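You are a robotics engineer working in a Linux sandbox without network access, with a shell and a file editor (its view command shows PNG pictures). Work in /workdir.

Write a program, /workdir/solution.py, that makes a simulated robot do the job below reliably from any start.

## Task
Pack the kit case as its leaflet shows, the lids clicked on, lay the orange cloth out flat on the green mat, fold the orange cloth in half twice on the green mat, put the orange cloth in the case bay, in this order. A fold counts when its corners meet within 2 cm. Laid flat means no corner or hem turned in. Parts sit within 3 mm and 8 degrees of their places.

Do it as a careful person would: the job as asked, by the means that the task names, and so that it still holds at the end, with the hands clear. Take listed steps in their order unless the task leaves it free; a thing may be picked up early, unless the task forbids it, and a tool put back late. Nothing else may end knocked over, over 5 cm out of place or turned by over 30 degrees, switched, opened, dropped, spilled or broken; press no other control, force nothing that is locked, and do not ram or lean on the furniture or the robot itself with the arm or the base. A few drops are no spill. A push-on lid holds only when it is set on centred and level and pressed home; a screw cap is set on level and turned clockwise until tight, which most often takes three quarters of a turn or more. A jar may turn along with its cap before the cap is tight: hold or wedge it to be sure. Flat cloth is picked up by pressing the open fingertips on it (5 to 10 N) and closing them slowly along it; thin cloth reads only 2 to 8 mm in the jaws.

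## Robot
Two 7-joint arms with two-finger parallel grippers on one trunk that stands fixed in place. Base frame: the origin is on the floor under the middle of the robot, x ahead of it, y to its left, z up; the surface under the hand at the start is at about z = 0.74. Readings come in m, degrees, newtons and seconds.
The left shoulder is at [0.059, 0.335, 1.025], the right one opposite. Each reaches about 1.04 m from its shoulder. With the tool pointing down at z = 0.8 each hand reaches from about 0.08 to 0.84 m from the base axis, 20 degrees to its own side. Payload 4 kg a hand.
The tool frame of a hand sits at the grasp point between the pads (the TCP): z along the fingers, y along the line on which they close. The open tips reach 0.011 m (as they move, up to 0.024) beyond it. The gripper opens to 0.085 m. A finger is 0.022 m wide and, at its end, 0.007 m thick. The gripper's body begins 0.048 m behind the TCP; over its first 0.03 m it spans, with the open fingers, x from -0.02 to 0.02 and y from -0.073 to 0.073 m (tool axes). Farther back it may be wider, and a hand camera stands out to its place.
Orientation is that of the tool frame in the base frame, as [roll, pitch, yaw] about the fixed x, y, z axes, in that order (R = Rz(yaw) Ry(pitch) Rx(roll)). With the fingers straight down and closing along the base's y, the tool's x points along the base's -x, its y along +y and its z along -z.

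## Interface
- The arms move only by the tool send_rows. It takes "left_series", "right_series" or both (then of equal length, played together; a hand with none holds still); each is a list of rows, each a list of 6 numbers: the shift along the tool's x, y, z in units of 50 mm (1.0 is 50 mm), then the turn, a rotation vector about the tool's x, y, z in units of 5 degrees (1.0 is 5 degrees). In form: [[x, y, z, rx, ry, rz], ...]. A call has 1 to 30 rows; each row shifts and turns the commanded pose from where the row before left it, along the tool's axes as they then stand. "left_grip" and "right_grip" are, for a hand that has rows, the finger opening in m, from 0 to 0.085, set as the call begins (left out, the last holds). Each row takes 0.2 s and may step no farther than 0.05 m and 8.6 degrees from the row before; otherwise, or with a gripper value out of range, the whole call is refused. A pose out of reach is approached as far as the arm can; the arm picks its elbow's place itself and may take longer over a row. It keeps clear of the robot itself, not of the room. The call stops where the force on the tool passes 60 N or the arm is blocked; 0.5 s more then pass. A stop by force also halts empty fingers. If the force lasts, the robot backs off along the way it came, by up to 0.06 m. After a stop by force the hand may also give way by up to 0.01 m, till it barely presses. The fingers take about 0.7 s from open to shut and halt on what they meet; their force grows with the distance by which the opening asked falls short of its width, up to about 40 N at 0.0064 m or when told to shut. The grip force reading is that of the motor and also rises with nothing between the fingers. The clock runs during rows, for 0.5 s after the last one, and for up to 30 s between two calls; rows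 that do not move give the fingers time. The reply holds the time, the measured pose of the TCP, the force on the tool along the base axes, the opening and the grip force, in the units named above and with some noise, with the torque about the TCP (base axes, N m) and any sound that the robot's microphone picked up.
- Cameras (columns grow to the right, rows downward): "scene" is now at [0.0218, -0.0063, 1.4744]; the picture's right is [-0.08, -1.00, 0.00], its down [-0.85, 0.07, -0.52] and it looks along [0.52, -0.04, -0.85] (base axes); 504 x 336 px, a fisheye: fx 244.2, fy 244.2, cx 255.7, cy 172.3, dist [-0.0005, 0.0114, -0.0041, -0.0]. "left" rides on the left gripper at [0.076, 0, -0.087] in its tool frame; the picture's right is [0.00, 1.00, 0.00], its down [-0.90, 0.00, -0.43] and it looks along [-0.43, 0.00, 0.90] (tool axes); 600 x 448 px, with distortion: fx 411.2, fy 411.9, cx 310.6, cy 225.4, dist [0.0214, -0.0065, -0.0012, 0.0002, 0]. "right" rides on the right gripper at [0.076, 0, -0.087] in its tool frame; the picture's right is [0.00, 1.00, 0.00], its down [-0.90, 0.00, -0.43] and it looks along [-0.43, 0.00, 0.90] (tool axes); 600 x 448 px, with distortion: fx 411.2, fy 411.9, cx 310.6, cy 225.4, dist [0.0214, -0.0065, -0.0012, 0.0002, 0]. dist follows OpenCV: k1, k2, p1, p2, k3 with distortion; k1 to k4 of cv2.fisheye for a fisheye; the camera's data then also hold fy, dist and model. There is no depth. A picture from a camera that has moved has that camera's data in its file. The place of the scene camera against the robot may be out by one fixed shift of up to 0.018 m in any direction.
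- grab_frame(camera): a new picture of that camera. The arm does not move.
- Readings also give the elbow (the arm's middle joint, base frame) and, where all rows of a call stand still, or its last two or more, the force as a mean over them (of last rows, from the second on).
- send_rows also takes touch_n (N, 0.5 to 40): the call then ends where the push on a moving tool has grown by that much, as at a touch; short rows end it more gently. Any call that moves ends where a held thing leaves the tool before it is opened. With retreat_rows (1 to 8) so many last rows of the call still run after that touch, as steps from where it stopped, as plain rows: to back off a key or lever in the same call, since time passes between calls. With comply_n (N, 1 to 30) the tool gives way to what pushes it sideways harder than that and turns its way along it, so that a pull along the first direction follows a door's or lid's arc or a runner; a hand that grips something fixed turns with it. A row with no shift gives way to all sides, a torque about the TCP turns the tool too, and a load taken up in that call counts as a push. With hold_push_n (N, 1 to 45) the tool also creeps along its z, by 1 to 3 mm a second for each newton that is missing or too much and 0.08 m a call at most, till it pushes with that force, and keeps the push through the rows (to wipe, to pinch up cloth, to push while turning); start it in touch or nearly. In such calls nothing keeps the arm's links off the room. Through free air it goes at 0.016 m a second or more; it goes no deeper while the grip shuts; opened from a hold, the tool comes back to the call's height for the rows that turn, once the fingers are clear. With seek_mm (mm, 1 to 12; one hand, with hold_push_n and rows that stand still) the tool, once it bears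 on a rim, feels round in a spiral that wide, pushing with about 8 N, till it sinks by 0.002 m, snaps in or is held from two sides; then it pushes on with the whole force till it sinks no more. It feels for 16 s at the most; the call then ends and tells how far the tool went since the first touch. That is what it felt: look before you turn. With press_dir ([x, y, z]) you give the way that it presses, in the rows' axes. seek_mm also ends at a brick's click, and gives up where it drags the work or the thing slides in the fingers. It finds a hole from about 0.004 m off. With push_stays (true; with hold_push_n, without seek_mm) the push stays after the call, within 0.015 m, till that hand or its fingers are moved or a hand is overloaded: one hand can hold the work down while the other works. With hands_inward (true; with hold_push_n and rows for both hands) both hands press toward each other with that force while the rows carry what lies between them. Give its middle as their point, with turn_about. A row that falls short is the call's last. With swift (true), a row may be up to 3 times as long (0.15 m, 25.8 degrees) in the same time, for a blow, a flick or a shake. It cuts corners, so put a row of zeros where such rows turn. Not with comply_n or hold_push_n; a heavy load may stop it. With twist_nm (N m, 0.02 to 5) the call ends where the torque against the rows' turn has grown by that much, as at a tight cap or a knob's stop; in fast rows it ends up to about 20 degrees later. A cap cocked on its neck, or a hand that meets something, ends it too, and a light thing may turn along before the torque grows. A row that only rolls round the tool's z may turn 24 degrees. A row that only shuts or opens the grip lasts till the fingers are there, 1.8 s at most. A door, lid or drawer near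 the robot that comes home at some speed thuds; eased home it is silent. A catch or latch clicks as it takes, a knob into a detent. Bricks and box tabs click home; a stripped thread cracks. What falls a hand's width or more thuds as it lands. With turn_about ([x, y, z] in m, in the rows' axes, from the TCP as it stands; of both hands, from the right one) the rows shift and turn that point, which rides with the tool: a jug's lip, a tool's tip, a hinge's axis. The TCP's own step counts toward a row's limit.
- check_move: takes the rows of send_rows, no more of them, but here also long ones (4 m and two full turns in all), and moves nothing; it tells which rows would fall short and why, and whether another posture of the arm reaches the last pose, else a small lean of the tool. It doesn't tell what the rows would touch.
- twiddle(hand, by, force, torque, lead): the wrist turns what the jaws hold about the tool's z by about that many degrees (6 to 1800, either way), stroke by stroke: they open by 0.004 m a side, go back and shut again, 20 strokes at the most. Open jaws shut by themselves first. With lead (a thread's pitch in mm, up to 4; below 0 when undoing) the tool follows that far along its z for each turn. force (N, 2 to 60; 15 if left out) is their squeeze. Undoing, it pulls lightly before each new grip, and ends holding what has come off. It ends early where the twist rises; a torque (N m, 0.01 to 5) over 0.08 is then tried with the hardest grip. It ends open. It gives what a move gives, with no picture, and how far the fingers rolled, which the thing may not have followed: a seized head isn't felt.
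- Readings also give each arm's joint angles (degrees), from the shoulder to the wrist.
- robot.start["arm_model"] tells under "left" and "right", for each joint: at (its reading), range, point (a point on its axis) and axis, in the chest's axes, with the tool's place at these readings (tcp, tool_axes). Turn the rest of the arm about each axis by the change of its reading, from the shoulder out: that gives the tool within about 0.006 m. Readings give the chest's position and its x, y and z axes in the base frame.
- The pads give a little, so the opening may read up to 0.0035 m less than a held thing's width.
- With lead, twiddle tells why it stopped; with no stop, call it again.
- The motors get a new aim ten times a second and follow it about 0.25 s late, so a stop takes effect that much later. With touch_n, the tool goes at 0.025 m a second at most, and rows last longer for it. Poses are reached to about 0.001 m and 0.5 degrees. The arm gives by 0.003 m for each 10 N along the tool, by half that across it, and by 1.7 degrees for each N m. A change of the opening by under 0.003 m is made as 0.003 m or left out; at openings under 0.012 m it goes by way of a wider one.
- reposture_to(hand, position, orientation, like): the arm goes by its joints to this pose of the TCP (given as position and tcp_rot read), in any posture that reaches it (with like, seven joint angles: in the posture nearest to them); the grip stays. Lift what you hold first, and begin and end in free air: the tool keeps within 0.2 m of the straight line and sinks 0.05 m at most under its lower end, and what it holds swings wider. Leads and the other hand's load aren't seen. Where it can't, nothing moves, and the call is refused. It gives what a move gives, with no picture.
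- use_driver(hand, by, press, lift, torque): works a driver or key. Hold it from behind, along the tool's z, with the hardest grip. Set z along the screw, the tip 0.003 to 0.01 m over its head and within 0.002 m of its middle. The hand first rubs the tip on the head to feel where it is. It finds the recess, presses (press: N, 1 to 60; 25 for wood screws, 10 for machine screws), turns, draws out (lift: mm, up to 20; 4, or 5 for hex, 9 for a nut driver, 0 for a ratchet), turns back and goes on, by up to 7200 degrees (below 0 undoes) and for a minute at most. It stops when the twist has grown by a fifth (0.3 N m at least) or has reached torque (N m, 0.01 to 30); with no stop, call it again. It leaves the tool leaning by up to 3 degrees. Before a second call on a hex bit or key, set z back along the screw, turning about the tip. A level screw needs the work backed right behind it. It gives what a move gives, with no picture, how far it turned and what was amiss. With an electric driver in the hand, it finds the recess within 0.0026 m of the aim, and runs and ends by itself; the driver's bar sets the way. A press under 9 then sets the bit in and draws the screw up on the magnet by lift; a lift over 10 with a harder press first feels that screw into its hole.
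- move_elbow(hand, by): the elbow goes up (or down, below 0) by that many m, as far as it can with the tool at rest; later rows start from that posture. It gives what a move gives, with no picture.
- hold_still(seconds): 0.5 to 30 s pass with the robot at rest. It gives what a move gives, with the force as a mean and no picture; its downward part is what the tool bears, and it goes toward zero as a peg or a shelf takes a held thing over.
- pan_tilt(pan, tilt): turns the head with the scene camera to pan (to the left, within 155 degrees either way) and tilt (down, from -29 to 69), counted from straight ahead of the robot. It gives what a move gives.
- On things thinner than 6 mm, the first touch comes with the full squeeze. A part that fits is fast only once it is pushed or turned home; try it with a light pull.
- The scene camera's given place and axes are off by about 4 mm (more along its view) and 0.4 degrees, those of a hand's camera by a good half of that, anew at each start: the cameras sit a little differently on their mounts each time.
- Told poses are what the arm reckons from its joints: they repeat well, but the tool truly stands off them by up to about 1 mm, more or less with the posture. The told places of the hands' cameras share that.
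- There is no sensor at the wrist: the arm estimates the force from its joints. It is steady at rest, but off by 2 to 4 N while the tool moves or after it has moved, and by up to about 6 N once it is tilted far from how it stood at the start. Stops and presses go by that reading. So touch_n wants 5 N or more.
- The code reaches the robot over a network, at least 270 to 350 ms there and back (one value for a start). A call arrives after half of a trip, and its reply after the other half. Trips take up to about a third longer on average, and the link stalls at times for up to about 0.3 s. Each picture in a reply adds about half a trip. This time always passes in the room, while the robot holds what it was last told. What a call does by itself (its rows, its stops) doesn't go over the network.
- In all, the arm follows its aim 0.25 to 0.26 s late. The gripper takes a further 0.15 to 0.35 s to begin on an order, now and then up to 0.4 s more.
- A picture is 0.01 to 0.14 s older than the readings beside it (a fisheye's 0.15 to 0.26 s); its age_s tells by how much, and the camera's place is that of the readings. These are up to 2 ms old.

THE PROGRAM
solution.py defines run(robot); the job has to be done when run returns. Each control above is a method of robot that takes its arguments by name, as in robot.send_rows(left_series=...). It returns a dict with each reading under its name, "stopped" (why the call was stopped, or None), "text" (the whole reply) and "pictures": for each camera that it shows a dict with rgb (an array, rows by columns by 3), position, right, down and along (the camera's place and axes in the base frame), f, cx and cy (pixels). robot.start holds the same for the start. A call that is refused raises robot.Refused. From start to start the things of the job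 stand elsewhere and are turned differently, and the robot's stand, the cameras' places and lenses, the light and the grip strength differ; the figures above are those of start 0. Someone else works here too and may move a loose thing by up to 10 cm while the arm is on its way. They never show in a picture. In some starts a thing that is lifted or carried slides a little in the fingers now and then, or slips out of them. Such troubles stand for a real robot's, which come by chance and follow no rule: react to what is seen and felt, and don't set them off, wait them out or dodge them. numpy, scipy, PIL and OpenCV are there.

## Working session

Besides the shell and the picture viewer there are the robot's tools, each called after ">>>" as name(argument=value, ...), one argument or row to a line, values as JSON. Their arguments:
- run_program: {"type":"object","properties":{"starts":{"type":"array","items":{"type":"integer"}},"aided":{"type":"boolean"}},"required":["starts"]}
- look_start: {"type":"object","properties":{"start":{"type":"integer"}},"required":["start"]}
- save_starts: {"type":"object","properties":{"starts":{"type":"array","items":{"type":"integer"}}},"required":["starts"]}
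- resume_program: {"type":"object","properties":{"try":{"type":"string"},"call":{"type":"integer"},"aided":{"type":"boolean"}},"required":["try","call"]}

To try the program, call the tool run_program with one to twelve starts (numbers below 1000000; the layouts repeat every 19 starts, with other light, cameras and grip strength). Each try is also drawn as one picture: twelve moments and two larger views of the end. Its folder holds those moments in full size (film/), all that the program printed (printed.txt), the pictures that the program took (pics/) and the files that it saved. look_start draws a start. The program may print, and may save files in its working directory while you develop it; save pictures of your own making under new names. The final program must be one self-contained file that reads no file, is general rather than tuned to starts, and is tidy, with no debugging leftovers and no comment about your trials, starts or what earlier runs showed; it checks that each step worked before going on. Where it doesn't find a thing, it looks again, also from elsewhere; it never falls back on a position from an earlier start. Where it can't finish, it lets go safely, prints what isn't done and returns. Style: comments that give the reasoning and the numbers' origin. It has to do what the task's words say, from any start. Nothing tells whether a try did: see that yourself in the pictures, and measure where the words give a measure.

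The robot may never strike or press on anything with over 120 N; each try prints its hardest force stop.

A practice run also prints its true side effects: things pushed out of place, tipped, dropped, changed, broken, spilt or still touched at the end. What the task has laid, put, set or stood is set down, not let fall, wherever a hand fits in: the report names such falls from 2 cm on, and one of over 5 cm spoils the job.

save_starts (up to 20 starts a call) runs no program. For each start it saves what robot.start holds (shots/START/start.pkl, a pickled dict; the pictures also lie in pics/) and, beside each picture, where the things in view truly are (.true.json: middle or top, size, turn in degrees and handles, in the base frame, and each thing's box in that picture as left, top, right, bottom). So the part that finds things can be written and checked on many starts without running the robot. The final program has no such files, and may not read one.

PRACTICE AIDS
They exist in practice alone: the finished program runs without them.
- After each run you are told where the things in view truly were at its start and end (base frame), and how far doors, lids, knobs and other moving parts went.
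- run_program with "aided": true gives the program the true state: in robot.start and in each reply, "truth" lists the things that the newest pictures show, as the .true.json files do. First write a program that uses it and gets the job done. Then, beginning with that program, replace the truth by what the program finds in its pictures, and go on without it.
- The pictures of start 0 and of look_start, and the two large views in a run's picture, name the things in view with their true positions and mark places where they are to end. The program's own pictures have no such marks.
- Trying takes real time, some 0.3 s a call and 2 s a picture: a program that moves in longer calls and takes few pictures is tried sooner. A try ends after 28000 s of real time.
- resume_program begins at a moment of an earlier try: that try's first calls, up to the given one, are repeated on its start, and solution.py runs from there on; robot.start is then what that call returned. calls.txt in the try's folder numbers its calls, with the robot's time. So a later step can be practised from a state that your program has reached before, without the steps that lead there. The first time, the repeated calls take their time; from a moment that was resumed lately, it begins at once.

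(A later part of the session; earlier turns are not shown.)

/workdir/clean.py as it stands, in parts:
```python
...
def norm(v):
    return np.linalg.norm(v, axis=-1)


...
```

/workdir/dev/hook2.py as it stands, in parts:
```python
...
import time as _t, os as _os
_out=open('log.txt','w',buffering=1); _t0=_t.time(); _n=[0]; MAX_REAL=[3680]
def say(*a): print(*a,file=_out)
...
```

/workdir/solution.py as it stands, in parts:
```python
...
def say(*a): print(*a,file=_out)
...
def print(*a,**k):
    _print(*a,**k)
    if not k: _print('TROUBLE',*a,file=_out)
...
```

```bash
cd /workdir && grep -n "MAX_REAL" dev/hook2.py && sed -i 's/MAX_REAL=\[3680\]/MAX_REAL=[3150]/' dev/hook2.py && grep -n "MAX_REAL" dev/hook2.py && cat src/*.py > clean.py && cat clean.py dev/hook2.py > solution.py && python -m py_compile solution.py && echo ok && cat dev/hook2.py | head -80
```

```text
5:_out=open('log.txt','w',buffering=1); _t0=_t.time(); _n=[0]; MAX_REAL=[3680]
14:    if _t.time()-_t0>MAX_REAL[0]: MAX_REAL[0]+=200; raise Defeat('the real time for this try is up')
5:_out=open('log.txt','w',buffering=1); _t0=_t.time(); _n=[0]; MAX_REAL=[3150]
14:    if _t.time()-_t0>MAX_REAL[0]: MAX_REAL[0]+=200; raise Defeat('the real time for this try is up')
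ok


# ---- development hook: a log and a cap on real time
import time as _t, os as _os
_out=open('log.txt','w',buffering=1); _t0=_t.time(); _n=[0]; MAX_REAL=[3150]
def say(*a): print(*a,file=_out)
_print=print
def print(*a,**k):
    _print(*a,**k)
    if not k: _print('TROUBLE',*a,file=_out)
_KNOWN=['clock','chest position','chest axes','head pan, tilt']+[h+'_'+k for h in HANDS for k in['position','tcp_rot','contact_force','moment','grip_width','finger_force','joint angles','elbow','mean force']]+['stops so far']
_call=Arms.call
def _logged(self,control,**a):
    if _t.time()-_t0>MAX_REAL[0]: MAX_REAL[0]+=200; raise Defeat('the real time for this try is up')
    r=_call(self,control,**a); _n[0]+=1
    if control=='grab_frame': say(_n[0],'pic',a['camera'],max(_os.listdir('pics'))[:-4]); return r
    extra=[l[:220] for l in r['text'].split('\n') if l.split(':')[0] not in _KNOWN and 'allow a turn' not in l]
    opt={k:v for k,v in a.items() if 'series' not in k and 'grip' not in k and k not in('position','orientation','like')}
    for h in HANDS:
        if h+'_series' in a or a.get('hand')==h:
            p=self.pose(h); say(_n[0],h[0],*['%.4f'%v for v in p[:3]],*['%.0f'%v for v in p[3:]],'F',*r[h+'_contact_force'],'w',r[h+'_grip_width'],r[h+'_finger_force'],'q',*[int(v) for v in r[h+'_joint angles']],'t',r['clock'],round(_t.time()-_t0),opt or '',extra or ''); extra=None
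    return r
Arms.call=_logged
def _wrap(cls,name,before=None,after=None):
    f=getattr(cls,name)
    def g(self,*a,**k):
        if before: before(self,*a)
        r=f(self,*a,**k)
        if after: after(self,r,*a)
        return r
    setattr(cls,name,g)
for _m in('spread','turn','drape','fold_once','fold_again','stow','fetch'): _wrap(Cloth,_m,lambda s,*a,m=_m:say('STEP',m,_n[0],round(_t.time()-_t0)))
for _m in('squeeze','lift_and_shut'): _wrap(Cloth,_m,None,lambda s,r,hands,*a,m=_m:say('GRIP',m,[(h[0],s.arms.width(h)) for h in hands]))
for _m in('seated','press','insert'): _wrap(Kit,_m,None,lambda s,r,part,*a,m=_m:say('KIT',m,part,r))
_wrap(Outline,'sheet',None,lambda s,r:say('SHEET',round(s.area/CLOTH.prod(),3),r.xy.round(4),round(r.yaw,1),r.size.round(4),round(r.flaw,4)))
```

>>> run_program(
  starts=[202,210,212,213,214,215,216,217,218,219,223,227],
)

```text
start 202: the program ran to its end; ended at 941 s after 464 calls; force stops 0; side effects: none; picture: runs/073_start202/film.png
truly, at the start (base frame, m): red parts pot middle [0.515, -0.069, 0.761], turned 163.0 degrees; yellow parts pot middle [0.485, 0.364, 0.761], turned -93.0 degrees; blue parts pot middle [0.405, 0.301, 0.761], turned -139.0 degrees; dark pusher middle [0.442, 0.18, 0.768], turned -107.0 degrees; red pot lid middle [0.398, 0.119, 0.748], turned 85.0 degrees; yellow pot lid middle [0.553, 0.049, 0.748], turned 6.0 degrees; blue pot lid middle [0.381, 0.383, 0.748], turned 134.0 degrees; orange cloth middle [0.686, -0.128, 0.762], its own corners [[0.603, -0.095, 0.747], [0.662, -0.218, 0.742], [0.692, -0.195, 0.741], [0.711, -0.036, 0.742]], 23% lying open; green mat top [0.585, -0.115, 0.74], turned -90.0 degrees; case bay top [0.671, 0.25, 0.746], turned -90.0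 degrees; kit case middle [0.645, 0.25, 0.755], turned -90.0 degrees; black lock pack middle [0.545, 0.52, 0.748], turned -86.0 degrees; red lock pack middle [0.655, 0.52, 0.748], turned -93.0 degrees
truly, at the end (base frame, m): red parts pot middle [0.558, 0.334, 0.767], turned 163.0 degrees; yellow parts pot middle [0.557, 0.274, 0.767], turned -154.0 degrees; blue parts pot middle [0.558, 0.214, 0.767], turned -141.0 degrees; dark pusher middle [0.557, 0.158, 0.774], turned -107.0 degrees; red pot lid middle [0.558, 0.334, 0.79], turned 56.0 degrees; yellow pot lid middle [0.557, 0.274, 0.79], turned 5.0 degrees; blue pot lid middle [0.558, 0.214, 0.79], turned 134.0 degrees; orange cloth middle [0.661, 0.258, 0.75], its own corners [[0.609, 0.346, 0.747], [0.61, 0.345, 0.752], [0.608, 0.349, 0.75], [0.608, 0.348, 0.749]], 26% lying open; green mat top [0.585, -0.115, 0.74], turned -90.0 degrees; case bay top [0.672, 0.25, 0.746], turned -90.0 degrees; black lock pack middle [0.545, 0.52, 0.748], turned -86.0 degrees; kit case middle [0.646, 0.25, 0.755], turned -90.0 degrees; red lock pack middle [0.655, 0.52, 0.748], turned -93.0 degrees; brown mailer right inner wall middle [0.605, 0.621, 0.741], turned to 0.0 degrees (shut 90.0, open 0.0); clear case lid middle [0.7, -0.472, 0.751], turned -90.0 degrees; brown mailer right front ear middle [0.518, 0.7, 0.741], turned to -0.0 degrees (shut 90.0, open 0.0)
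truly, parts that move: brown mailer right inner wall turns from 90 (shut) to 0 (open) degrees: 0 at the start, 0 to 0 on the way, 0 at the end; brown mailer right front ear turns from 90 (shut) to 0 (open) degrees: -0 at the start, -0 to -0 on the way, -0 at the end; brown mailer right outer wall turns from 90 (shut) to 0 (open) degrees: -0 at the start, -0 to -0 on the way, -0 at the end
Looking again, because the red lid has slipped out.
The kit is packed and the folded cloth lies in the bay.

start 210: the program ran to its end; ended at 819 s after 423 calls; force stops 0; side effects: none; picture: runs/073_start210/film.png
truly, at the start (base frame, m): red parts pot middle [0.459, 0.236, 0.761], turned -97.0 degrees; yellow parts pot middle [0.521, 0.317, 0.761], turned -104.0 degrees; blue parts pot middle [0.539, -0.135, 0.761], turned 137.0 degrees; dark pusher middle [0.54, 0.172, 0.768], turned 139.0 degrees; red pot lid middle [0.592, 0.362, 0.748], turned -6.0 degrees; yellow pot lid middle [0.474, 0.123, 0.748], turned -111.0 degrees; blue pot lid middle [0.44, 0.338, 0.748], turned -35.0 degrees; orange cloth middle [0.678, -0.09, 0.762], its own corners [[0.574, -0.075, 0.741], [0.667, -0.187, 0.741], [0.689, -0.153, 0.741], [0.717, 0.017, 0.741]], 26% lying open; green mat top [0.635, -0.165, 0.74], turned -90.0 degrees; case bay top [0.721, 0.2, 0.746], turned -90.0 degrees; kit case middle [0.695, 0.2, 0.755], turned -90.0 degrees; black lock pack middle [0.595, 0.47, 0.748], turned -86.0 degrees; red lock pack middle [0.705, 0.47, 0.748], turned -93.0 degrees; brown mailer right inner wall middle [0.655, 0.571, 0.741], turned to 0.0 degrees (shut 90.0, open 0.0)
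truly, at the end (base frame, m): red parts pot middle [0.608, 0.284, 0.767], turned -98.0 degrees; yellow parts pot middle [0.607, 0.224, 0.767], turned -177.0 degrees; blue parts pot middle [0.607, 0.164, 0.767], turned 52.0 degrees; dark pusher middle [0.607, 0.108, 0.774], turned 59.0 degrees; red pot lid middle [0.608, 0.284, 0.79], turned -66.0 degrees; yellow pot lid middle [0.607, 0.224, 0.79], turned -116.0 degrees; blue pot lid middle [0.607, 0.164, 0.79], turned -35.0 degrees; orange cloth middle [0.713, 0.203, 0.751], its own corners [[0.656, 0.29, 0.749], [0.655, 0.292, 0.747], [0.637, 0.265, 0.752], [0.667, 0.29, 0.751]], 25% lying open; green mat top [0.635, -0.165, 0.74], turned -90.0 degrees; case bay top [0.722, 0.2, 0.746], turned -90.0 degrees; black lock pack middle [0.595, 0.47, 0.748], turned -86.0 degrees; brown mailer right front ear middle [0.568, 0.65, 0.741], turned to -0.0 degrees (shut 90.0, open 0.0); red lock pack middle [0.705, 0.47, 0.748], turned -93.0 degrees; brown mailer right inner wall middle [0.655, 0.571, 0.741], turned to 0.0 degrees (shut 90.0, open 0.0); kit case middle [0.696, 0.2, 0.755], turned -90.0 degrees
truly, parts that move: brown mailer right inner wall turns from 90 (shut) to 0 (open) degrees: 0 at the start, 0 to 0 on the way, 0 at the end; brown mailer right front ear turns from 90 (shut) to 0 (open) degrees: -0 at the start, -0 to -0 on the way, -0 at the end; brown mailer right outer wall turns from 90 (shut) to 0 (open) degrees: -0 at the start, -0 to -0 on the way, -0 at the end
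Looking again, because the red lid is not in the jaws.
Looking again, because the left hand did not get its corner.
The kit is packed and the folded cloth lies in the bay.

start 212: the program ran to its end; ended at 1262 s after 606 calls; force stops 0; side effects: none; picture: runs/073_start212/film.png
truly, at the start (base frame, m): red parts pot middle [0.339, 0.167, 0.761], turned -70.0 degrees; yellow parts pot middle [0.43, 0.379, 0.761], turned 84.0 degrees; blue parts pot middle [0.43, 0.289, 0.761], turned -102.0 degrees; dark pusher middle [0.52, -0.052, 0.768], turned -13.0 degrees; red pot lid middle [0.346, 0.335, 0.748], turned -114.0 degrees; yellow pot lid middle [0.427, 0.042, 0.748], turned -30.0 degrees; blue pot lid middle [0.421, 0.156, 0.748], turned -41.0 degrees; orange cloth middle [0.583, -0.162, 0.761], its own corners [[0.492, -0.139, 0.741], [0.574, -0.257, 0.741], [0.565, -0.243, 0.743], [0.627, -0.074, 0.741]], 24% lying open; green mat top [0.535, -0.115, 0.74], turned -90.0 degrees; case bay top [0.621, 0.25, 0.746], turned -90.0 degrees; kit case middle [0.595, 0.25, 0.755], turned -90.0 degrees; red lock pack middle [0.605, 0.52, 0.748], turned -93.0 degrees; black lock pack middle [0.495, 0.52, 0.748], turned -86.0 degrees; blue lock pack middle [0.715, 0.52, 0.748], turned -88.0 degrees; brown mailer right inner wall middle [0.555, 0.621, 0.741], turned to 0.0 degrees (shut 90.0, open 0.0); kit leaflet middle [0.916, 0.085, 0.873], turned -101.0 degrees
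truly, at the end (base frame, m): red parts pot middle [0.507, 0.334, 0.767], turned -99.0 degrees; yellow parts pot middle [0.507, 0.274, 0.767], turned 84.0 degrees; blue parts pot middle [0.506, 0.215, 0.767], turned 176.0 degrees; dark pusher middle [0.507, 0.158, 0.774], turned -18.0 degrees; red pot lid middle [0.507, 0.334, 0.79], turned -114.0 degrees; yellow pot lid middle [0.507, 0.274, 0.79], turned -28.0 degrees; blue pot lid middle [0.506, 0.215, 0.79], turned -103.0 degrees; orange cloth middle [0.553, -0.047, 0.755], its own corners [[0.613, -0.174, 0.769], [0.577, -0.032, 0.77], [0.504, 0.019, 0.768], [0.416, -0.037, 0.741]], 33% lying open; green mat top [0.535, -0.115, 0.74], turned -90.0 degrees; case bay top [0.622, 0.25, 0.746], turned -90.0 degrees; black lock pack middle [0.495, 0.52, 0.748], turned -86.0 degrees; red lock pack middle [0.605, 0.52, 0.748], turned -93.0 degrees; kit case middle [0.596, 0.25, 0.755], turned -90.0 degrees; clear case lid middle [0.65, -0.472, 0.751], turned -90.0 degrees; brown mailer right inner wall middle [0.555, 0.621, 0.741], turned to 0.0 degrees (shut 90.0, open 0.0); brown mailer right front ear middle [0.468, 0.7, 0.741], turned to -0.0 degrees (shut 90.0, open 0.0)
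truly, parts that move: brown mailer right inner wall turns from 90 (shut) to 0 (open) degrees: 0 at the start, 0 to 0 on the way, 0 at the end; brown mailer right front ear turns from 90 (shut) to 0 (open) degrees: -0 at the start, -0 to -0 on the way, -0 at the end; brown mailer right outer wall turns from 90 (shut) to 0 (open) degrees: -0 at the start, -0 to -0 on the way, -0 at the end
Looking again, because the yellow pot is not in the jaws.
Spreading the cloth out again, because the cloth does not lie neatly in the bay.
Looking again, because the cloth is not in the jaws.
Stopped because the real time for this try is up.  Not done: lay the cloth flat, fold it twice and put it in the bay; make sure that the parts still sit right.

start 213: the program ran to its end; ended at 976 s after 465 calls; force stops 0; side effects: none; picture: runs/073_start213/film.png
truly, at the start (base frame, m): red parts pot middle [0.459, 0.19, 0.761], turned -108.0 degrees; yellow parts pot middle [0.466, 0.29, 0.761], turned -105.0 degrees; blue parts pot middle [0.456, -0.017, 0.761], turned -108.0 degrees; dark pusher middle [0.463, 0.077, 0.768], turned -17.0 degrees; red pot lid middle [0.379, 0.254, 0.748], turned -28.0 degrees; yellow pot lid middle [0.386, 0.129, 0.748], turned -156.0 degrees; blue pot lid middle [0.376, 0.056, 0.748], turned 79.0 degrees; orange cloth middle [0.66, -0.12, 0.759], its own corners [[0.573, -0.099, 0.741], [0.646, -0.211, 0.741], [0.643, -0.194, 0.743], [0.71, -0.046, 0.741]], 26% lying open; green mat top [0.585, -0.165, 0.74], turned -90.0 degrees; case bay top [0.671, 0.2, 0.746], turned -90.0 degrees; kit case middle [0.645, 0.2, 0.755], turned -90.0 degrees; black lock pack middle [0.545, 0.47, 0.748], turned -86.0 degrees
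truly, at the end (base frame, m): red parts pot middle [0.557, 0.285, 0.767], turned -179.0 degrees; yellow parts pot middle [0.557, 0.224, 0.767], turned -164.0 degrees; blue parts pot middle [0.557, 0.164, 0.767], turned -108.0 degrees; dark pusher middle [0.557, 0.108, 0.774], turned 2.0 degrees; red pot lid middle [0.557, 0.285, 0.79], turned -28.0 degrees; yellow pot lid middle [0.557, 0.224, 0.79], turned -156.0 degrees; blue pot lid middle [0.557, 0.164, 0.79], turned 88.0 degrees; orange cloth middle [0.664, 0.209, 0.752], its own corners [[0.615, 0.297, 0.758], [0.613, 0.298, 0.755], [0.612, 0.299, 0.747], [0.628, 0.297, 0.76]], 25% lying open; green mat top [0.585, -0.165, 0.74], turned -90.0 degrees; case bay top [0.671, 0.2, 0.746], turned -90.0 degrees; black lock pack middle [0.545, 0.47, 0.748], turned -86.0 degrees; red lock pack middle [0.655, 0.47, 0.748], turned -93.0 degrees; brown mailer right inner wall middle [0.605, 0.571, 0.741], turned to 0.0 degrees (shut 90.0, open 0.0); brown mailer right front ear middle [0.518, 0.65, 0.741], turned to -0.0 degrees (shut 90.0, open 0.0); kit case middle [0.645, 0.2, 0.755], turned -90.0 degrees; brown mailer right outer wall middle [0.605, 0.64, 0.741], turned to -0.0 degrees (shut 90.0, open 0.0)
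truly, parts that move: brown mailer right inner wall turns from 90 (shut) to 0 (open) degrees: 0 at the start, 0 to 0 on the way, 0 at the end; brown mailer right front ear turns from 90 (shut) to 0 (open) degrees: -0 at the start, -0 to -0 on the way, -0 at the end; brown mailer right outer wall turns from 90 (shut) to 0 (open) degrees: -0 at the start, -0 to -0 on the way, -0 at the end
The kit is packed and the folded cloth lies in the bay.

start 214: the program ran to its end; ended at 1209 s after 575 calls; force stops 0; side effects: none; picture: runs/073_start214/film.png
truly, at the start (base frame, m): red parts pot middle [0.583, 0.152, 0.761], turned -104.0 degrees; yellow parts pot middle [0.534, 0.376, 0.761], turned -85.0 degrees; blue parts pot middle [0.524, 0.077, 0.761], turned -17.0 degrees; dark pusher middle [0.479, 0.346, 0.768], turned 2.0 degrees; red pot lid middle [0.492, 0.286, 0.748], turned -84.0 degrees; yellow pot lid middle [0.511, 0.184, 0.748], turned -67.0 degrees; blue pot lid middle [0.573, 0.295, 0.748], turned 71.0 degrees; orange cloth middle [0.77, -0.131, 0.759], its own corners [[0.653, -0.098, 0.761], [0.715, -0.223, 0.741], [0.755, -0.194, 0.741], [0.842, -0.071, 0.741]], 27% lying open; green mat top [0.685, -0.115, 0.74], turned -90.0 degrees; case bay top [0.771, 0.25, 0.746], turned -90.0 degrees; kit case middle [0.745, 0.25, 0.755], turned -90.0 degrees; black lock pack middle [0.645, 0.52, 0.748], turned -86.0 degrees
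truly, at the end (base frame, m): red parts pot middle [0.657, 0.334, 0.767], turned 170.0 degrees; yellow parts pot middle [0.657, 0.275, 0.767], turned -64.0 degrees; blue parts pot middle [0.657, 0.214, 0.767], turned -18.0 degrees; dark pusher middle [0.657, 0.158, 0.774], turned 2.0 degrees; red pot lid middle [0.657, 0.334, 0.79], turned -135.0 degrees; yellow pot lid middle [0.657, 0.275, 0.79], turned -65.0 degrees; blue pot lid middle [0.657, 0.214, 0.79], turned -1.0 degrees; orange cloth middle [0.766, 0.253, 0.75], its own corners [[0.709, 0.338, 0.747], [0.706, 0.332, 0.758], [0.707, 0.336, 0.75], [0.707, 0.339, 0.748]], 25% lying open; green mat top [0.685, -0.115, 0.74], turned -90.0 degrees; case bay top [0.771, 0.25, 0.746], turned -90.0 degrees; black lock pack middle [0.645, 0.52, 0.748], turned -86.0 degrees
truly, parts that move: brown mailer right inner wall turns from 90 (shut) to 0 (open) degrees: 0 at the start, 0 to 0 on the way, 0 at the end; brown mailer right outer wall turns from 90 (shut) to 0 (open) degrees: -0 at the start, -0 to -0 on the way, -0 at the end; brown mailer right front ear turns from 90 (shut) to 0 (open) degrees: -0 at the start, -0 to -0 on the way, -0 at the end
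Looking again, because the cloth is not in the jaws.
The kit is packed and the folded cloth lies in the bay.

start 215: the program ran to its end; ended at 758 s after 376 calls; force stops 0; side effects: none; picture: runs/073_start215/film.png
truly, at the start (base frame, m): red parts pot middle [0.398, 0.006, 0.761], turned -145.0 degrees; yellow parts pot middle [0.391, 0.237, 0.761], turned 176.0 degrees; blue parts pot middle [0.344, 0.091, 0.761], turned 164.0 degrees; dark pusher middle [0.392, 0.162, 0.768], turned -1.0 degrees; red pot lid middle [0.389, -0.186, 0.748], turned -10.0 degrees; yellow pot lid middle [0.321, 0.017, 0.748], turned 40.0 degrees; blue pot lid middle [0.491, -0.167, 0.748], turned -27.0 degrees; orange cloth middle [0.637, -0.227, 0.763], its own corners [[0.562, -0.205, 0.741], [0.634, -0.327, 0.742], [0.649, -0.297, 0.746], [0.637, -0.131, 0.741]], 23% lying open; green mat top [0.535, -0.265, 0.74], turned -90.0 degrees; case bay top [0.621, 0.1, 0.746], turned -90.0 degrees; kit case middle [0.595, 0.1, 0.755], turned -90.0 degrees; kit leaflet middle [0.91, 0.029, 0.873], turned -100.0 degrees
truly, at the end (base frame, m): red parts pot middle [0.508, 0.185, 0.767], turned 176.0 degrees; yellow parts pot middle [0.508, 0.125, 0.767], turned 176.0 degrees; blue parts pot middle [0.508, 0.064, 0.767], turned 163.0 degrees; dark pusher middle [0.507, 0.009, 0.774], turned -10.0 degrees; red pot lid middle [0.508, 0.185, 0.79], turned -10.0 degrees; yellow pot lid middle [0.508, 0.125, 0.79], turned 43.0 degrees; blue pot lid middle [0.508, 0.064, 0.79], turned -27.0 degrees; orange cloth middle [0.617, 0.099, 0.75], its own corners [[0.561, 0.189, 0.748], [0.549, 0.179, 0.753], [0.562, 0.183, 0.747], [0.569, 0.182, 0.752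]], 28% lying open; green mat top [0.535, -0.265, 0.74], turned -90.0 degrees; case bay top [0.622, 0.1, 0.746], turned -90.0 degrees; black lock pack middle [0.495, 0.37, 0.748], turned -86.0 degrees; brown mailer right front ear middle [0.468, 0.55, 0.741], turned to -0.0 degrees (shut 90.0, open 0.0); brown mailer right inner wall middle [0.555, 0.471, 0.741], turned to 0.0 degrees (shut 90.0, open 0.0); red lock pack middle [0.605, 0.37, 0.748], turned -93.0 degrees; brown mailer right outer wall middle [0.555, 0.54, 0.741], turned to -0.0 degrees (shut 90.0, open 0.0); brown mailer front wall middle [0.467, 0.66, 0.741], turned to 0.0 degrees (shut 90.0, open 0.0)
truly, parts that move: brown mailer right front ear turns from 90 (shut) to 0 (open) degrees: -0 at the start, -0 to -0 on the way, -0 at the end; brown mailer right inner wall turns from 90 (shut) to 0 (open) degrees: 0 at the start, 0 to 0 on the way, 0 at the end; brown mailer right outer wall turns from 90 (shut) to 0 (open) degrees: -0 at the start, -0 to -0 on the way, -0 at the end; brown mailer front wall turns from 90 (shut) to 0 (open) degrees: 0 at the start, 0 to 0 on the way, 0 at the end
The kit is packed and the folded cloth lies in the bay.

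start 216: the program ran to its end; ended at 1034 s after 505 calls; force stops 0; side effects: none; picture: runs/073_start216/film.png
truly, at the start (base frame, m): red parts pot middle [0.465, 0.121, 0.761], turned -80.0 degrees; yellow parts pot middle [0.455, 0.289, 0.761], turned -125.0 degrees; blue parts pot middle [0.508, -0.063, 0.761], turned -37.0 degrees; dark pusher middle [0.405, 0.104, 0.768], turned 95.0 degrees; red pot lid middle [0.374, 0.274, 0.748], turned -32.0 degrees; yellow pot lid middle [0.416, 0.197, 0.748], turned 93.0 degrees; blue pot lid middle [0.478, 0.204, 0.748], turned -177.0 degrees; orange cloth middle [0.657, -0.124, 0.759], its own corners [[0.574, -0.089, 0.741], [0.614, -0.229, 0.741], [0.754, -0.197, 0.742], [0.699, -0.051, 0.742]], 29% lying open; green mat top [0.585, -0.165, 0.74], turned -90.0 degrees; case bay top [0.671, 0.2, 0.746], turned -90.0 degrees; kit case middle [0.645, 0.2, 0.755], turned -90.0 degrees; black lock pack middle [0.545, 0.47, 0.748], turned -86.0 degrees; red lock pack middle [0.655, 0.47, 0.748], turned -93.0 degrees
truly, at the end (base frame, m): red parts pot middle [0.557, 0.284, 0.767], turned -130.0 degrees; yellow parts pot middle [0.557, 0.224, 0.767], turned -175.0 degrees; blue parts pot middle [0.557, 0.164, 0.767], turned -37.0 degrees; dark pusher middle [0.557, 0.107, 0.774], turned 94.0 degrees; red pot lid middle [0.557, 0.284, 0.79], turned -31.0 degrees; yellow pot lid middle [0.557, 0.224, 0.79], turned 23.0 degrees; blue pot lid middle [0.557, 0.164, 0.79], turned 114.0 degrees; orange cloth middle [0.666, 0.205, 0.75], its own corners [[0.61, 0.289, 0.756], [0.614, 0.292, 0.756], [0.61, 0.292, 0.747], [0.608, 0.286, 0.756]], 26% lying open; green mat top [0.585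, -0.165, 0.74], turned -90.0 degrees; case bay top [0.672, 0.2, 0.746], turned -90.0 degrees; black lock pack middle [0.545, 0.47, 0.748], turned -86.0 degrees; red lock pack middle [0.655, 0.47, 0.748], turned -93.0 degrees; brown mailer right inner wall middle [0.605, 0.571, 0.741], turned to 0.0 degrees (shut 90.0, open 0.0); brown mailer right front ear middle [0.518, 0.65, 0.741], turned to -0.0 degrees (shut 90.0, open 0.0); kit case middle [0.646, 0.2, 0.755], turned -90.0 degrees; brown mailer right outer wall middle [0.605, 0.64, 0.741], turned to -0.0 degrees (shut 90.0, open 0.0)
truly, parts that move: brown mailer right inner wall turns from 90 (shut) to 0 (open) degrees: 0 at the start, 0 to 0 on the way, 0 at the end; brown mailer right front ear turns from 90 (shut) to 0 (open) degrees: -0 at the start, -0 to -0 on the way, -0 at the end; brown mailer right outer wall turns from 90 (shut) to 0 (open) degrees: -0 at the start, -0 to -0 on the way, -0 at the end
Looking again, because the right hand did not get its corner.
The kit is packed and the folded cloth lies in the bay.

start 217: the program ran to its end; ended at 1025 s after 483 calls; force stops 0; side effects: none; picture: runs/073_start217/film.png
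truly, at the start (base frame, m): red parts pot middle [0.55, 0.191, 0.761], turned 74.0 degrees; yellow parts pot middle [0.62, 0.412, 0.761], turned -90.0 degrees; blue parts pot middle [0.57, 0.268, 0.761], turned -81.0 degrees; dark pusher middle [0.541, 0.055, 0.768], turned -33.0 degrees; red pot lid middle [0.48, 0.248, 0.748], turned -89.0 degrees; yellow pot lid middle [0.563, -0.034, 0.748], turned 91.0 degrees; blue pot lid middle [0.516, 0.36, 0.748], turned -11.0 degrees; orange cloth middle [0.766, -0.138, 0.759], its own corners [[0.676, -0.127, 0.742], [0.764, -0.216, 0.741], [0.766, -0.216, 0.747], [0.796, -0.054, 0.751]], 25% lying open; green mat top [0.685, -0.115, 0.74], turned -90.0 degrees; case bay top [0.771, 0.25, 0.746], turned -90.0 degrees; kit case middle [0.745, 0.25, 0.755], turned -90.0 degrees; black lock pack middle [0.645, 0.52, 0.748], turned -86.0 degrees
truly, at the end (base frame, m): red parts pot middle [0.658, 0.335, 0.767], turned 45.0 degrees; yellow parts pot middle [0.658, 0.276, 0.767], turned -91.0 degrees; blue parts pot middle [0.657, 0.215, 0.767], turned -134.0 degrees; dark pusher middle [0.657, 0.16, 0.774], turned -33.0 degrees; red pot lid middle [0.658, 0.335, 0.79], turned -90.0 degrees; yellow pot lid middle [0.658, 0.276, 0.79], turned 91.0 degrees; blue pot lid middle [0.657, 0.215, 0.79], turned -11.0 degrees; orange cloth middle [0.772, 0.254, 0.751], its own corners [[0.71, 0.342, 0.75], [0.71, 0.338, 0.747], [0.698, 0.32, 0.747], [0.734, 0.341, 0.763]], 26% lying open; green mat top [0.685, -0.115, 0.74], turned -90.0 degrees; case bay top [0.772, 0.251, 0.746], turned -90.0 degrees; black lock pack middle [0.645, 0.52, 0.748], turned -86.0 degrees
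truly, parts that move: brown mailer right inner wall turns from 90 (shut) to 0 (open) degrees: 0 at the start, 0 to 0 on the way, 0 at the end; brown mailer right outer wall turns from 90 (shut) to 0 (open) degrees: -0 at the start, -0 to -0 on the way, -0 at the end; brown mailer right front ear turns from 90 (shut) to 0 (open) degrees: -0 at the start, -0 to -0 on the way, -0 at the end
The kit is packed and the folded cloth lies in the bay.

start 218: the program ran to its end; ended at 820 s after 394 calls; force stops 0; side effects: none; picture: runs/073_start218/film.png
truly, at the start (base frame, m): red parts pot middle [0.413, 0.098, 0.761], turned -98.0 degrees; yellow parts pot middle [0.339, 0.2, 0.761], turned 125.0 degrees; blue parts pot middle [0.572, -0.046, 0.761], turned 42.0 degrees; dark pusher middle [0.468, -0.042, 0.768], turned 107.0 degrees; red pot lid middle [0.342, 0.062, 0.748], turned -172.0 degrees; yellow pot lid middle [0.421, 0.212, 0.748], turned 139.0 degrees; blue pot lid middle [0.415, 0.292, 0.748], turned -113.0 degrees; orange cloth middle [0.64, -0.254, 0.761], its own corners [[0.557, -0.239, 0.741], [0.626, -0.361, 0.742], [0.76, -0.28, 0.741], [0.638, -0.151, 0.742]], 28% lying open; green mat top [0.535, -0.215, 0.74], turned -90.0 degrees; case bay top [0.621, 0.15, 0.746], turned -90.0 degrees; kit case middle [0.595, 0.15, 0.755], turned -90.0 degrees; black lock pack middle [0.495, 0.42, 0.748], turned -86.0 degrees; red lock pack middle [0.605, 0.42, 0.748], turned -93.0 degrees; blue lock pack middle [0.715, 0.42, 0.748], turned -88.0 degrees; brown mailer right inner wall middle [0.555, 0.521, 0.741], turned to 0.0 degrees (shut 90.0, open 0.0); clear case lid middle [0.65, -0.572, 0.751], turned -90.0 degrees
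truly, at the end (base frame, m): red parts pot middle [0.507, 0.234, 0.767], turned -167.0 degrees; yellow parts pot middle [0.507, 0.174, 0.767], turned 75.0 degrees; blue parts pot middle [0.507, 0.113, 0.767], turned 43.0 degrees; dark pusher middle [0.507, 0.058, 0.774], turned 106.0 degrees; red pot lid middle [0.507, 0.234, 0.79], turned -172.0 degrees; yellow pot lid middle [0.507, 0.174, 0.79], turned 89.0 degrees; blue pot lid middle [0.507, 0.113, 0.79], turned -124.0 degrees; orange cloth middle [0.62, 0.155, 0.75], its own corners [[0.56, 0.243, 0.749], [0.561, 0.245, 0.748], [0.579, 0.25, 0.747], [0.56, 0.232, 0.753]], 27% lying open; green mat top [0.535, -0.215, 0.74], turned -90.0 degrees; case bay top [0.621, 0.15, 0.746], turned -90.0 degrees; black lock pack middle [0.495, 0.42, 0.748], turned -86.0 degrees; red lock pack middle [0.605, 0.42, 0.748], turned -93.0 degrees; brown mailer right inner wall middle [0.555, 0.521, 0.741], turned to 0.0 degrees (shut 90.0, open 0.0); brown mailer right front ear middle [0.468, 0.6, 0.741], turned to -0.0 degrees (shut 90.0, open 0.0); brown mailer right outer wall middle [0.555, 0.59, 0.741], turned to -0.0 degrees (shut 90.0, open 0.0); clear case lid middle [0.65, -0.572, 0.751], turned -90.0 degrees
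truly, parts that move: brown mailer right inner wall turns from 90 (shut) to 0 (open) degrees: 0 at the start, 0 to 0 on the way, 0 at the end; brown mailer right front ear turns from 90 (shut) to 0 (open) degrees: -0 at the start, -0 to -0 on the way, -0 at the end; brown mailer right outer wall turns from 90 (shut) to 0 (open) degrees: -0 at the start, -0 to -0 on the way, -0 at the end
Looking again, because the cloth is not in the jaws.
The kit is packed and the folded cloth lies in the bay.

start 219: the program ran to its end; ended at 1379 s after 658 calls; force stops 0; side effects: none; picture: runs/073_start219/film.png
truly, at the start (base frame, m): red parts pot middle [0.501, 0.344, 0.761], turned 167.0 degrees; yellow parts pot middle [0.581, 0.328, 0.761], turned -54.0 degrees; blue parts pot middle [0.531, 0.121, 0.761], turned 151.0 degrees; dark pusher middle [0.574, 0.45, 0.768], turned 124.0 degrees; red pot lid middle [0.501, 0.418, 0.748], turned 157.0 degrees; yellow pot lid middle [0.497, 0.251, 0.748], turned 17.0 degrees; blue pot lid middle [0.651, 0.46, 0.748], turned -105.0 degrees; orange cloth middle [0.694, -0.091, 0.763], its own corners [[0.611, -0.086, 0.741], [0.68, -0.179, 0.742], [0.699, -0.135, 0.758], [0.721, 0.024, 0.741]], 24% lying open; green mat top [0.685, -0.065, 0.74], turned -90.0 degrees; case bay top [0.771, 0.3, 0.746], turned -90.0 degrees; kit case middle [0.745, 0.3, 0.755], turned -90.0 degrees
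truly, at the end (base frame, m): red parts pot middle [0.657, 0.384, 0.767], turned 137.0 degrees; yellow parts pot middle [0.657, 0.324, 0.767], turned -134.0 degrees; blue parts pot middle [0.656, 0.264, 0.767], turned 153.0 degrees; dark pusher middle [0.657, 0.208, 0.774], turned 124.0 degrees; red pot lid middle [0.657, 0.384, 0.79], turned 167.0 degrees; yellow pot lid middle [0.657, 0.324, 0.79], turned 17.0 degrees; blue pot lid middle [0.656, 0.264, 0.79], turned -134.0 degrees; orange cloth middle [0.568, -0.012, 0.744], its own corners [[0.507, 0.073, 0.744], [0.508, 0.072, 0.742], [0.513, 0.07, 0.741], [0.512, 0.071, 0.758]], 25% lying open; green mat top [0.685, -0.065, 0.74], turned -90.0 degrees; case bay top [0.771, 0.3, 0.746], turned -90.0 degrees; black lock pack middle [0.645, 0.57, 0.748], turned -86.0 degrees; kit case middle [0.745, 0.3, 0.755], turned -90.0 degrees
truly, parts that move: brown mailer right inner wall turns from 90 (shut) to 0 (open) degrees: 0 at the start, 0 to 0 on the way, 0 at the end; brown mailer right front ear turns from 90 (shut) to 0 (open) degrees: -0 at the start, -0 to -0 on the way, -0 at the end; brown mailer right outer wall turns from 90 (shut) to 0 (open) degrees: -0 at the start, -0 to -0 on the way, -0 at the end
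Spreading the cloth out again, because the cloth does not lie neatly in the bay.
Stopped because the real time for this try is up.  Not done: lay the cloth flat, fold it twice and put it in the bay; make sure that the parts still sit right.

start 223: the program ran to its end; ended at 394 s after 221 calls; force stops 0; side effects: none; picture: runs/073_start223/film.png
truly, at the start (base frame, m): red parts pot middle [0.546, 0.017, 0.761], turned 26.0 degrees; yellow parts pot middle [0.515, 0.383, 0.761], turned 28.0 degrees; blue parts pot middle [0.488, 0.189, 0.761], turned -4.0 degrees; dark pusher middle [0.514, 0.112, 0.768], turned -163.0 degrees; red pot lid middle [0.513, 0.291, 0.748], turned -97.0 degrees; yellow pot lid middle [0.443, 0.102, 0.748], turned 98.0 degrees; blue pot lid middle [0.443, 0.263, 0.748], turned 155.0 degrees; orange cloth middle [0.706, -0.116, 0.756], its own corners [[0.621, -0.074, 0.741], [0.638, -0.213, 0.741], [0.804, -0.212, 0.741], [0.744, -0.051, 0.741]], 38% lying open; green mat top [0.635, -0.115, 0.74], turned -90.0 degrees; case bay top [0.721, 0.25, 0.746], turned -90.0 degrees; kit case middle [0.695, 0.25, 0.755], turned -90.0 degrees; black lock pack middle [0.595, 0.52, 0.748], turned -86.0 degrees; red lock pack middle [0.705, 0.52, 0.748], turned -93.0 degrees; clear case lid middle [0.75, -0.472, 0.751], turned -90.0 degrees
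truly, at the end (base frame, m): red parts pot middle [0.606, 0.335, 0.767], turned 20.0 degrees; yellow parts pot middle [0.607, 0.274, 0.767], turned 9.0 degrees; blue parts pot middle [0.606, 0.214, 0.767], turned -4.0 degrees; dark pusher middle [0.514, 0.112, 0.768], turned -163.0 degrees; red pot lid middle [0.576, 0.478, 0.762], turned -1.0 degrees; yellow pot lid middle [0.443, 0.102, 0.748], turned 98.0 degrees; blue pot lid middle [0.443, 0.263, 0.748], turned 155.0 degrees; orange cloth middle [0.706, -0.116, 0.756], its own corners [[0.621, -0.074, 0.741], [0.638, -0.213, 0.741], [0.804, -0.212, 0.741], [0.744, -0.051, 0.741]], 38% lying open; green mat top [0.635, -0.115, 0.74], turned -90.0 degrees; case bay top [0.721, 0.25, 0.746], turned -90.0 degrees; black lock pack middle [0.595, 0.52, 0.748], turned -86.0 degrees; kit case middle [0.695, 0.25, 0.755], turned -90.0 degrees; red lock pack middle [0.706, 0.522, 0.748], turned -95.0 degrees; brown mailer right inner wall middle [0.655, 0.621, 0.741], turned to 0.0 degrees (shut 90.0, open 0.0); brown mailer right front ear middle [0.568, 0.7, 0.741], turned to -0.0 degrees (shut 90.0, open 0.0)
truly, parts that move: brown mailer right inner wall turns from 90 (shut) to 0 (open) degrees: 0 at the start, 0 to 0 on the way, 0 at the end; brown mailer right front ear turns from 90 (shut) to 0 (open) degrees: -0 at the start, -0 to -0 on the way, -0 at the end; brown mailer right outer wall turns from 90 (shut) to 0 (open) degrees: -0 at the start, -0 to -0 on the way, -0 at the end
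Looking again, because the red lid has slipped out.
Looking again, because the red lid is not to be found.
Looking again, because the red lid is not to be found.
Looking again, because the red lid is not to be found.
Looking again, because the red lid is not to be found.
Stopped because the red lid could not be packed.  Not done: pack the kit; lay the cloth flat, fold it twice and put it in the bay; make sure that the parts still sit right.

start 227: the program ran to its end; ended at 1219 s after 575 calls; force stops 0; side effects: none; picture: runs/073_start227/film.png
truly, at the start (base frame, m): red parts pot middle [0.516, -0.035, 0.761], turned -163.0 degrees; yellow parts pot middle [0.512, 0.302, 0.761], turned -14.0 degrees; blue parts pot middle [0.521, 0.224, 0.761], turned -80.0 degrees; dark pusher middle [0.457, 0.148, 0.768], turned 76.0 degrees; red pot lid middle [0.445, 0.215, 0.748], turned -92.0 degrees; yellow pot lid middle [0.516, 0.122, 0.748], turned 106.0 degrees; blue pot lid middle [0.44, 0.337, 0.748], turned -37.0 degrees; orange cloth middle [0.769, -0.159, 0.757], its own corners [[0.691, -0.123, 0.741], [0.713, -0.255, 0.741], [0.905, -0.222, 0.741], [0.819, -0.074, 0.741]], 35% lying open; green mat top [0.635, -0.165, 0.74], turned -90.0 degrees; case bay top [0.721, 0.2, 0.746], turned -90.0 degrees; kit case middle [0.695, 0.2, 0.755], turned -90.0 degrees; black lock pack middle [0.595, 0.47, 0.748], turned -86.0 degrees; red lock pack middle [0.705, 0.47, 0.748], turned -93.0 degrees
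truly, at the end (base frame, m): red parts pot middle [0.607, 0.283, 0.767], turned -163.0 degrees; yellow parts pot middle [0.607, 0.224, 0.767], turned -63.0 degrees; blue parts pot middle [0.606, 0.163, 0.767], turned -140.0 degrees; dark pusher middle [0.606, 0.107, 0.774], turned 76.0 degrees; red pot lid middle [0.607, 0.283, 0.79], turned -93.0 degrees; yellow pot lid middle [0.607, 0.224, 0.79], turned 45.0 degrees; blue pot lid middle [0.606, 0.163, 0.79], turned -37.0 degrees; orange cloth middle [0.708, 0.205, 0.75], its own corners [[0.645, 0.29, 0.747], [0.645, 0.285, 0.752], [0.659, 0.296, 0.75], [0.663, 0.295, 0.75]], 27% lying open; green mat top [0.635, -0.165, 0.74], turned -90.0 degrees; case bay top [0.721, 0.2, 0.746], turned -90.0 degrees; black lock pack middle [0.595, 0.47, 0.748], turned -86.0 degrees; brown mailer right front ear middle [0.568, 0.65, 0.741], turned to -0.0 degrees (shut 90.0, open 0.0); red lock pack middle [0.705, 0.47, 0.748], turned -93.0 degrees; brown mailer right inner wall middle [0.655, 0.571, 0.741], turned to 0.0 degrees (shut 90.0, open 0.0); kit case middle [0.695, 0.2, 0.755], turned -90.0 degrees
truly, parts that move: brown mailer right front ear turns from 90 (shut) to 0 (open) degrees: -0 at the start, -0 to -0 on the way, -0 at the end; brown mailer right inner wall turns from 90 (shut) to 0 (open) degrees: 0 at the start, 0 to 0 on the way, 0 at the end; brown mailer right outer wall turns from 90 (shut) to 0 (open) degrees: -0 at the start, -0 to -0 on the way, -0 at the end
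Looking again, because the red pot is not in the jaws.
Spreading the cloth out again, because the halves of the cloth do not meet.
The kit is packed and the folded cloth lies in the bay.
```

```bash
cd /workdir && cp clean.py solution.py && python -m py_compile solution.py && grep -c "MAX_REAL\|say(" solution.py; grep -n "open(\|import " solution.py | head; python - <<'E'
import numpy as np, itertools
C={202:[[0.609,0.346,0.747],[0.61,0.345,0.752],[0.608,0.349,0.75],[0.608,0.348,0.749]],
210:[[0.656,0.29,0.749],[0.655,0.292,0.747],[0.637,0.265,0.752],[0.667,0.29,0.751]],
213:[[0.615,0.297,0.758],[0.613,0.298,0.755],[0.612,0.299,0.747],[0.628,0.297,0.76]],
214:[[0.709,0.338,0.747],[0.706,0.332,0.758],[0.707,0.336,0.75],[0.707,0.339,0.748]],
215:[[0.561,0.189,0.748],[0.549,0.179,0.753],[0.562,0.183,0.747],[0.569,0.182,0.752]],
216:[[0.61,0.289,0.756],[0.614,0.292,0.756],[0.61,0.292,0.747],[0.608,0.286,0.756]],
217:[[0.71,0.342,0.75],[0.71,0.338,0.747],[0.698,0.32,0.747],[0.734,0.341,0.763]],
218:[[0.56,0.243,0.749],[0.561,0.245,0.748],[0.579,0.25,0.747],[0.56,0.232,0.753]],
227:[[0.645,0.29,0.747],[0.645,0.285,0.752],[0.659,0.296,0.75],[0.663,0.295,0.75]]}
for k,c in C.items():
    c=np.array(c); print(k, round(1000*max(np.linalg.norm(a-b) for a,b in itertools.combinations(c,2)),1), round(1000*max(np.linalg.norm((a-b)[:2]) for a,b in itertools.combinations(c,2)),1))
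E
grep -n "def search\|def find_part\|def look_for\|def hunt\|not to be found" solution.py
```

```text
0
6:import contextlib
7:import functools
8:import itertools
9:from collections import namedtuple
11:import cv2
12:import numpy as np
13:from scipy.ndimage import gaussian_filter1d, maximum_filter1d
14:from scipy.optimize import least_squares
15:from scipy.spatial.transform import Rotation
202 5.2 4.5
210 39.1 39.1
213 20.7 16.1
214 12.9 7.1
215 20.2 20.2
216 11.0 8.5
217 44.6 41.7
218 26.9 26.2
227 20.7 20.6
710:def find_part(views, part, plan, allowed):
909:        raise Trouble(f'the {name_of(part)} is not to be found')
```

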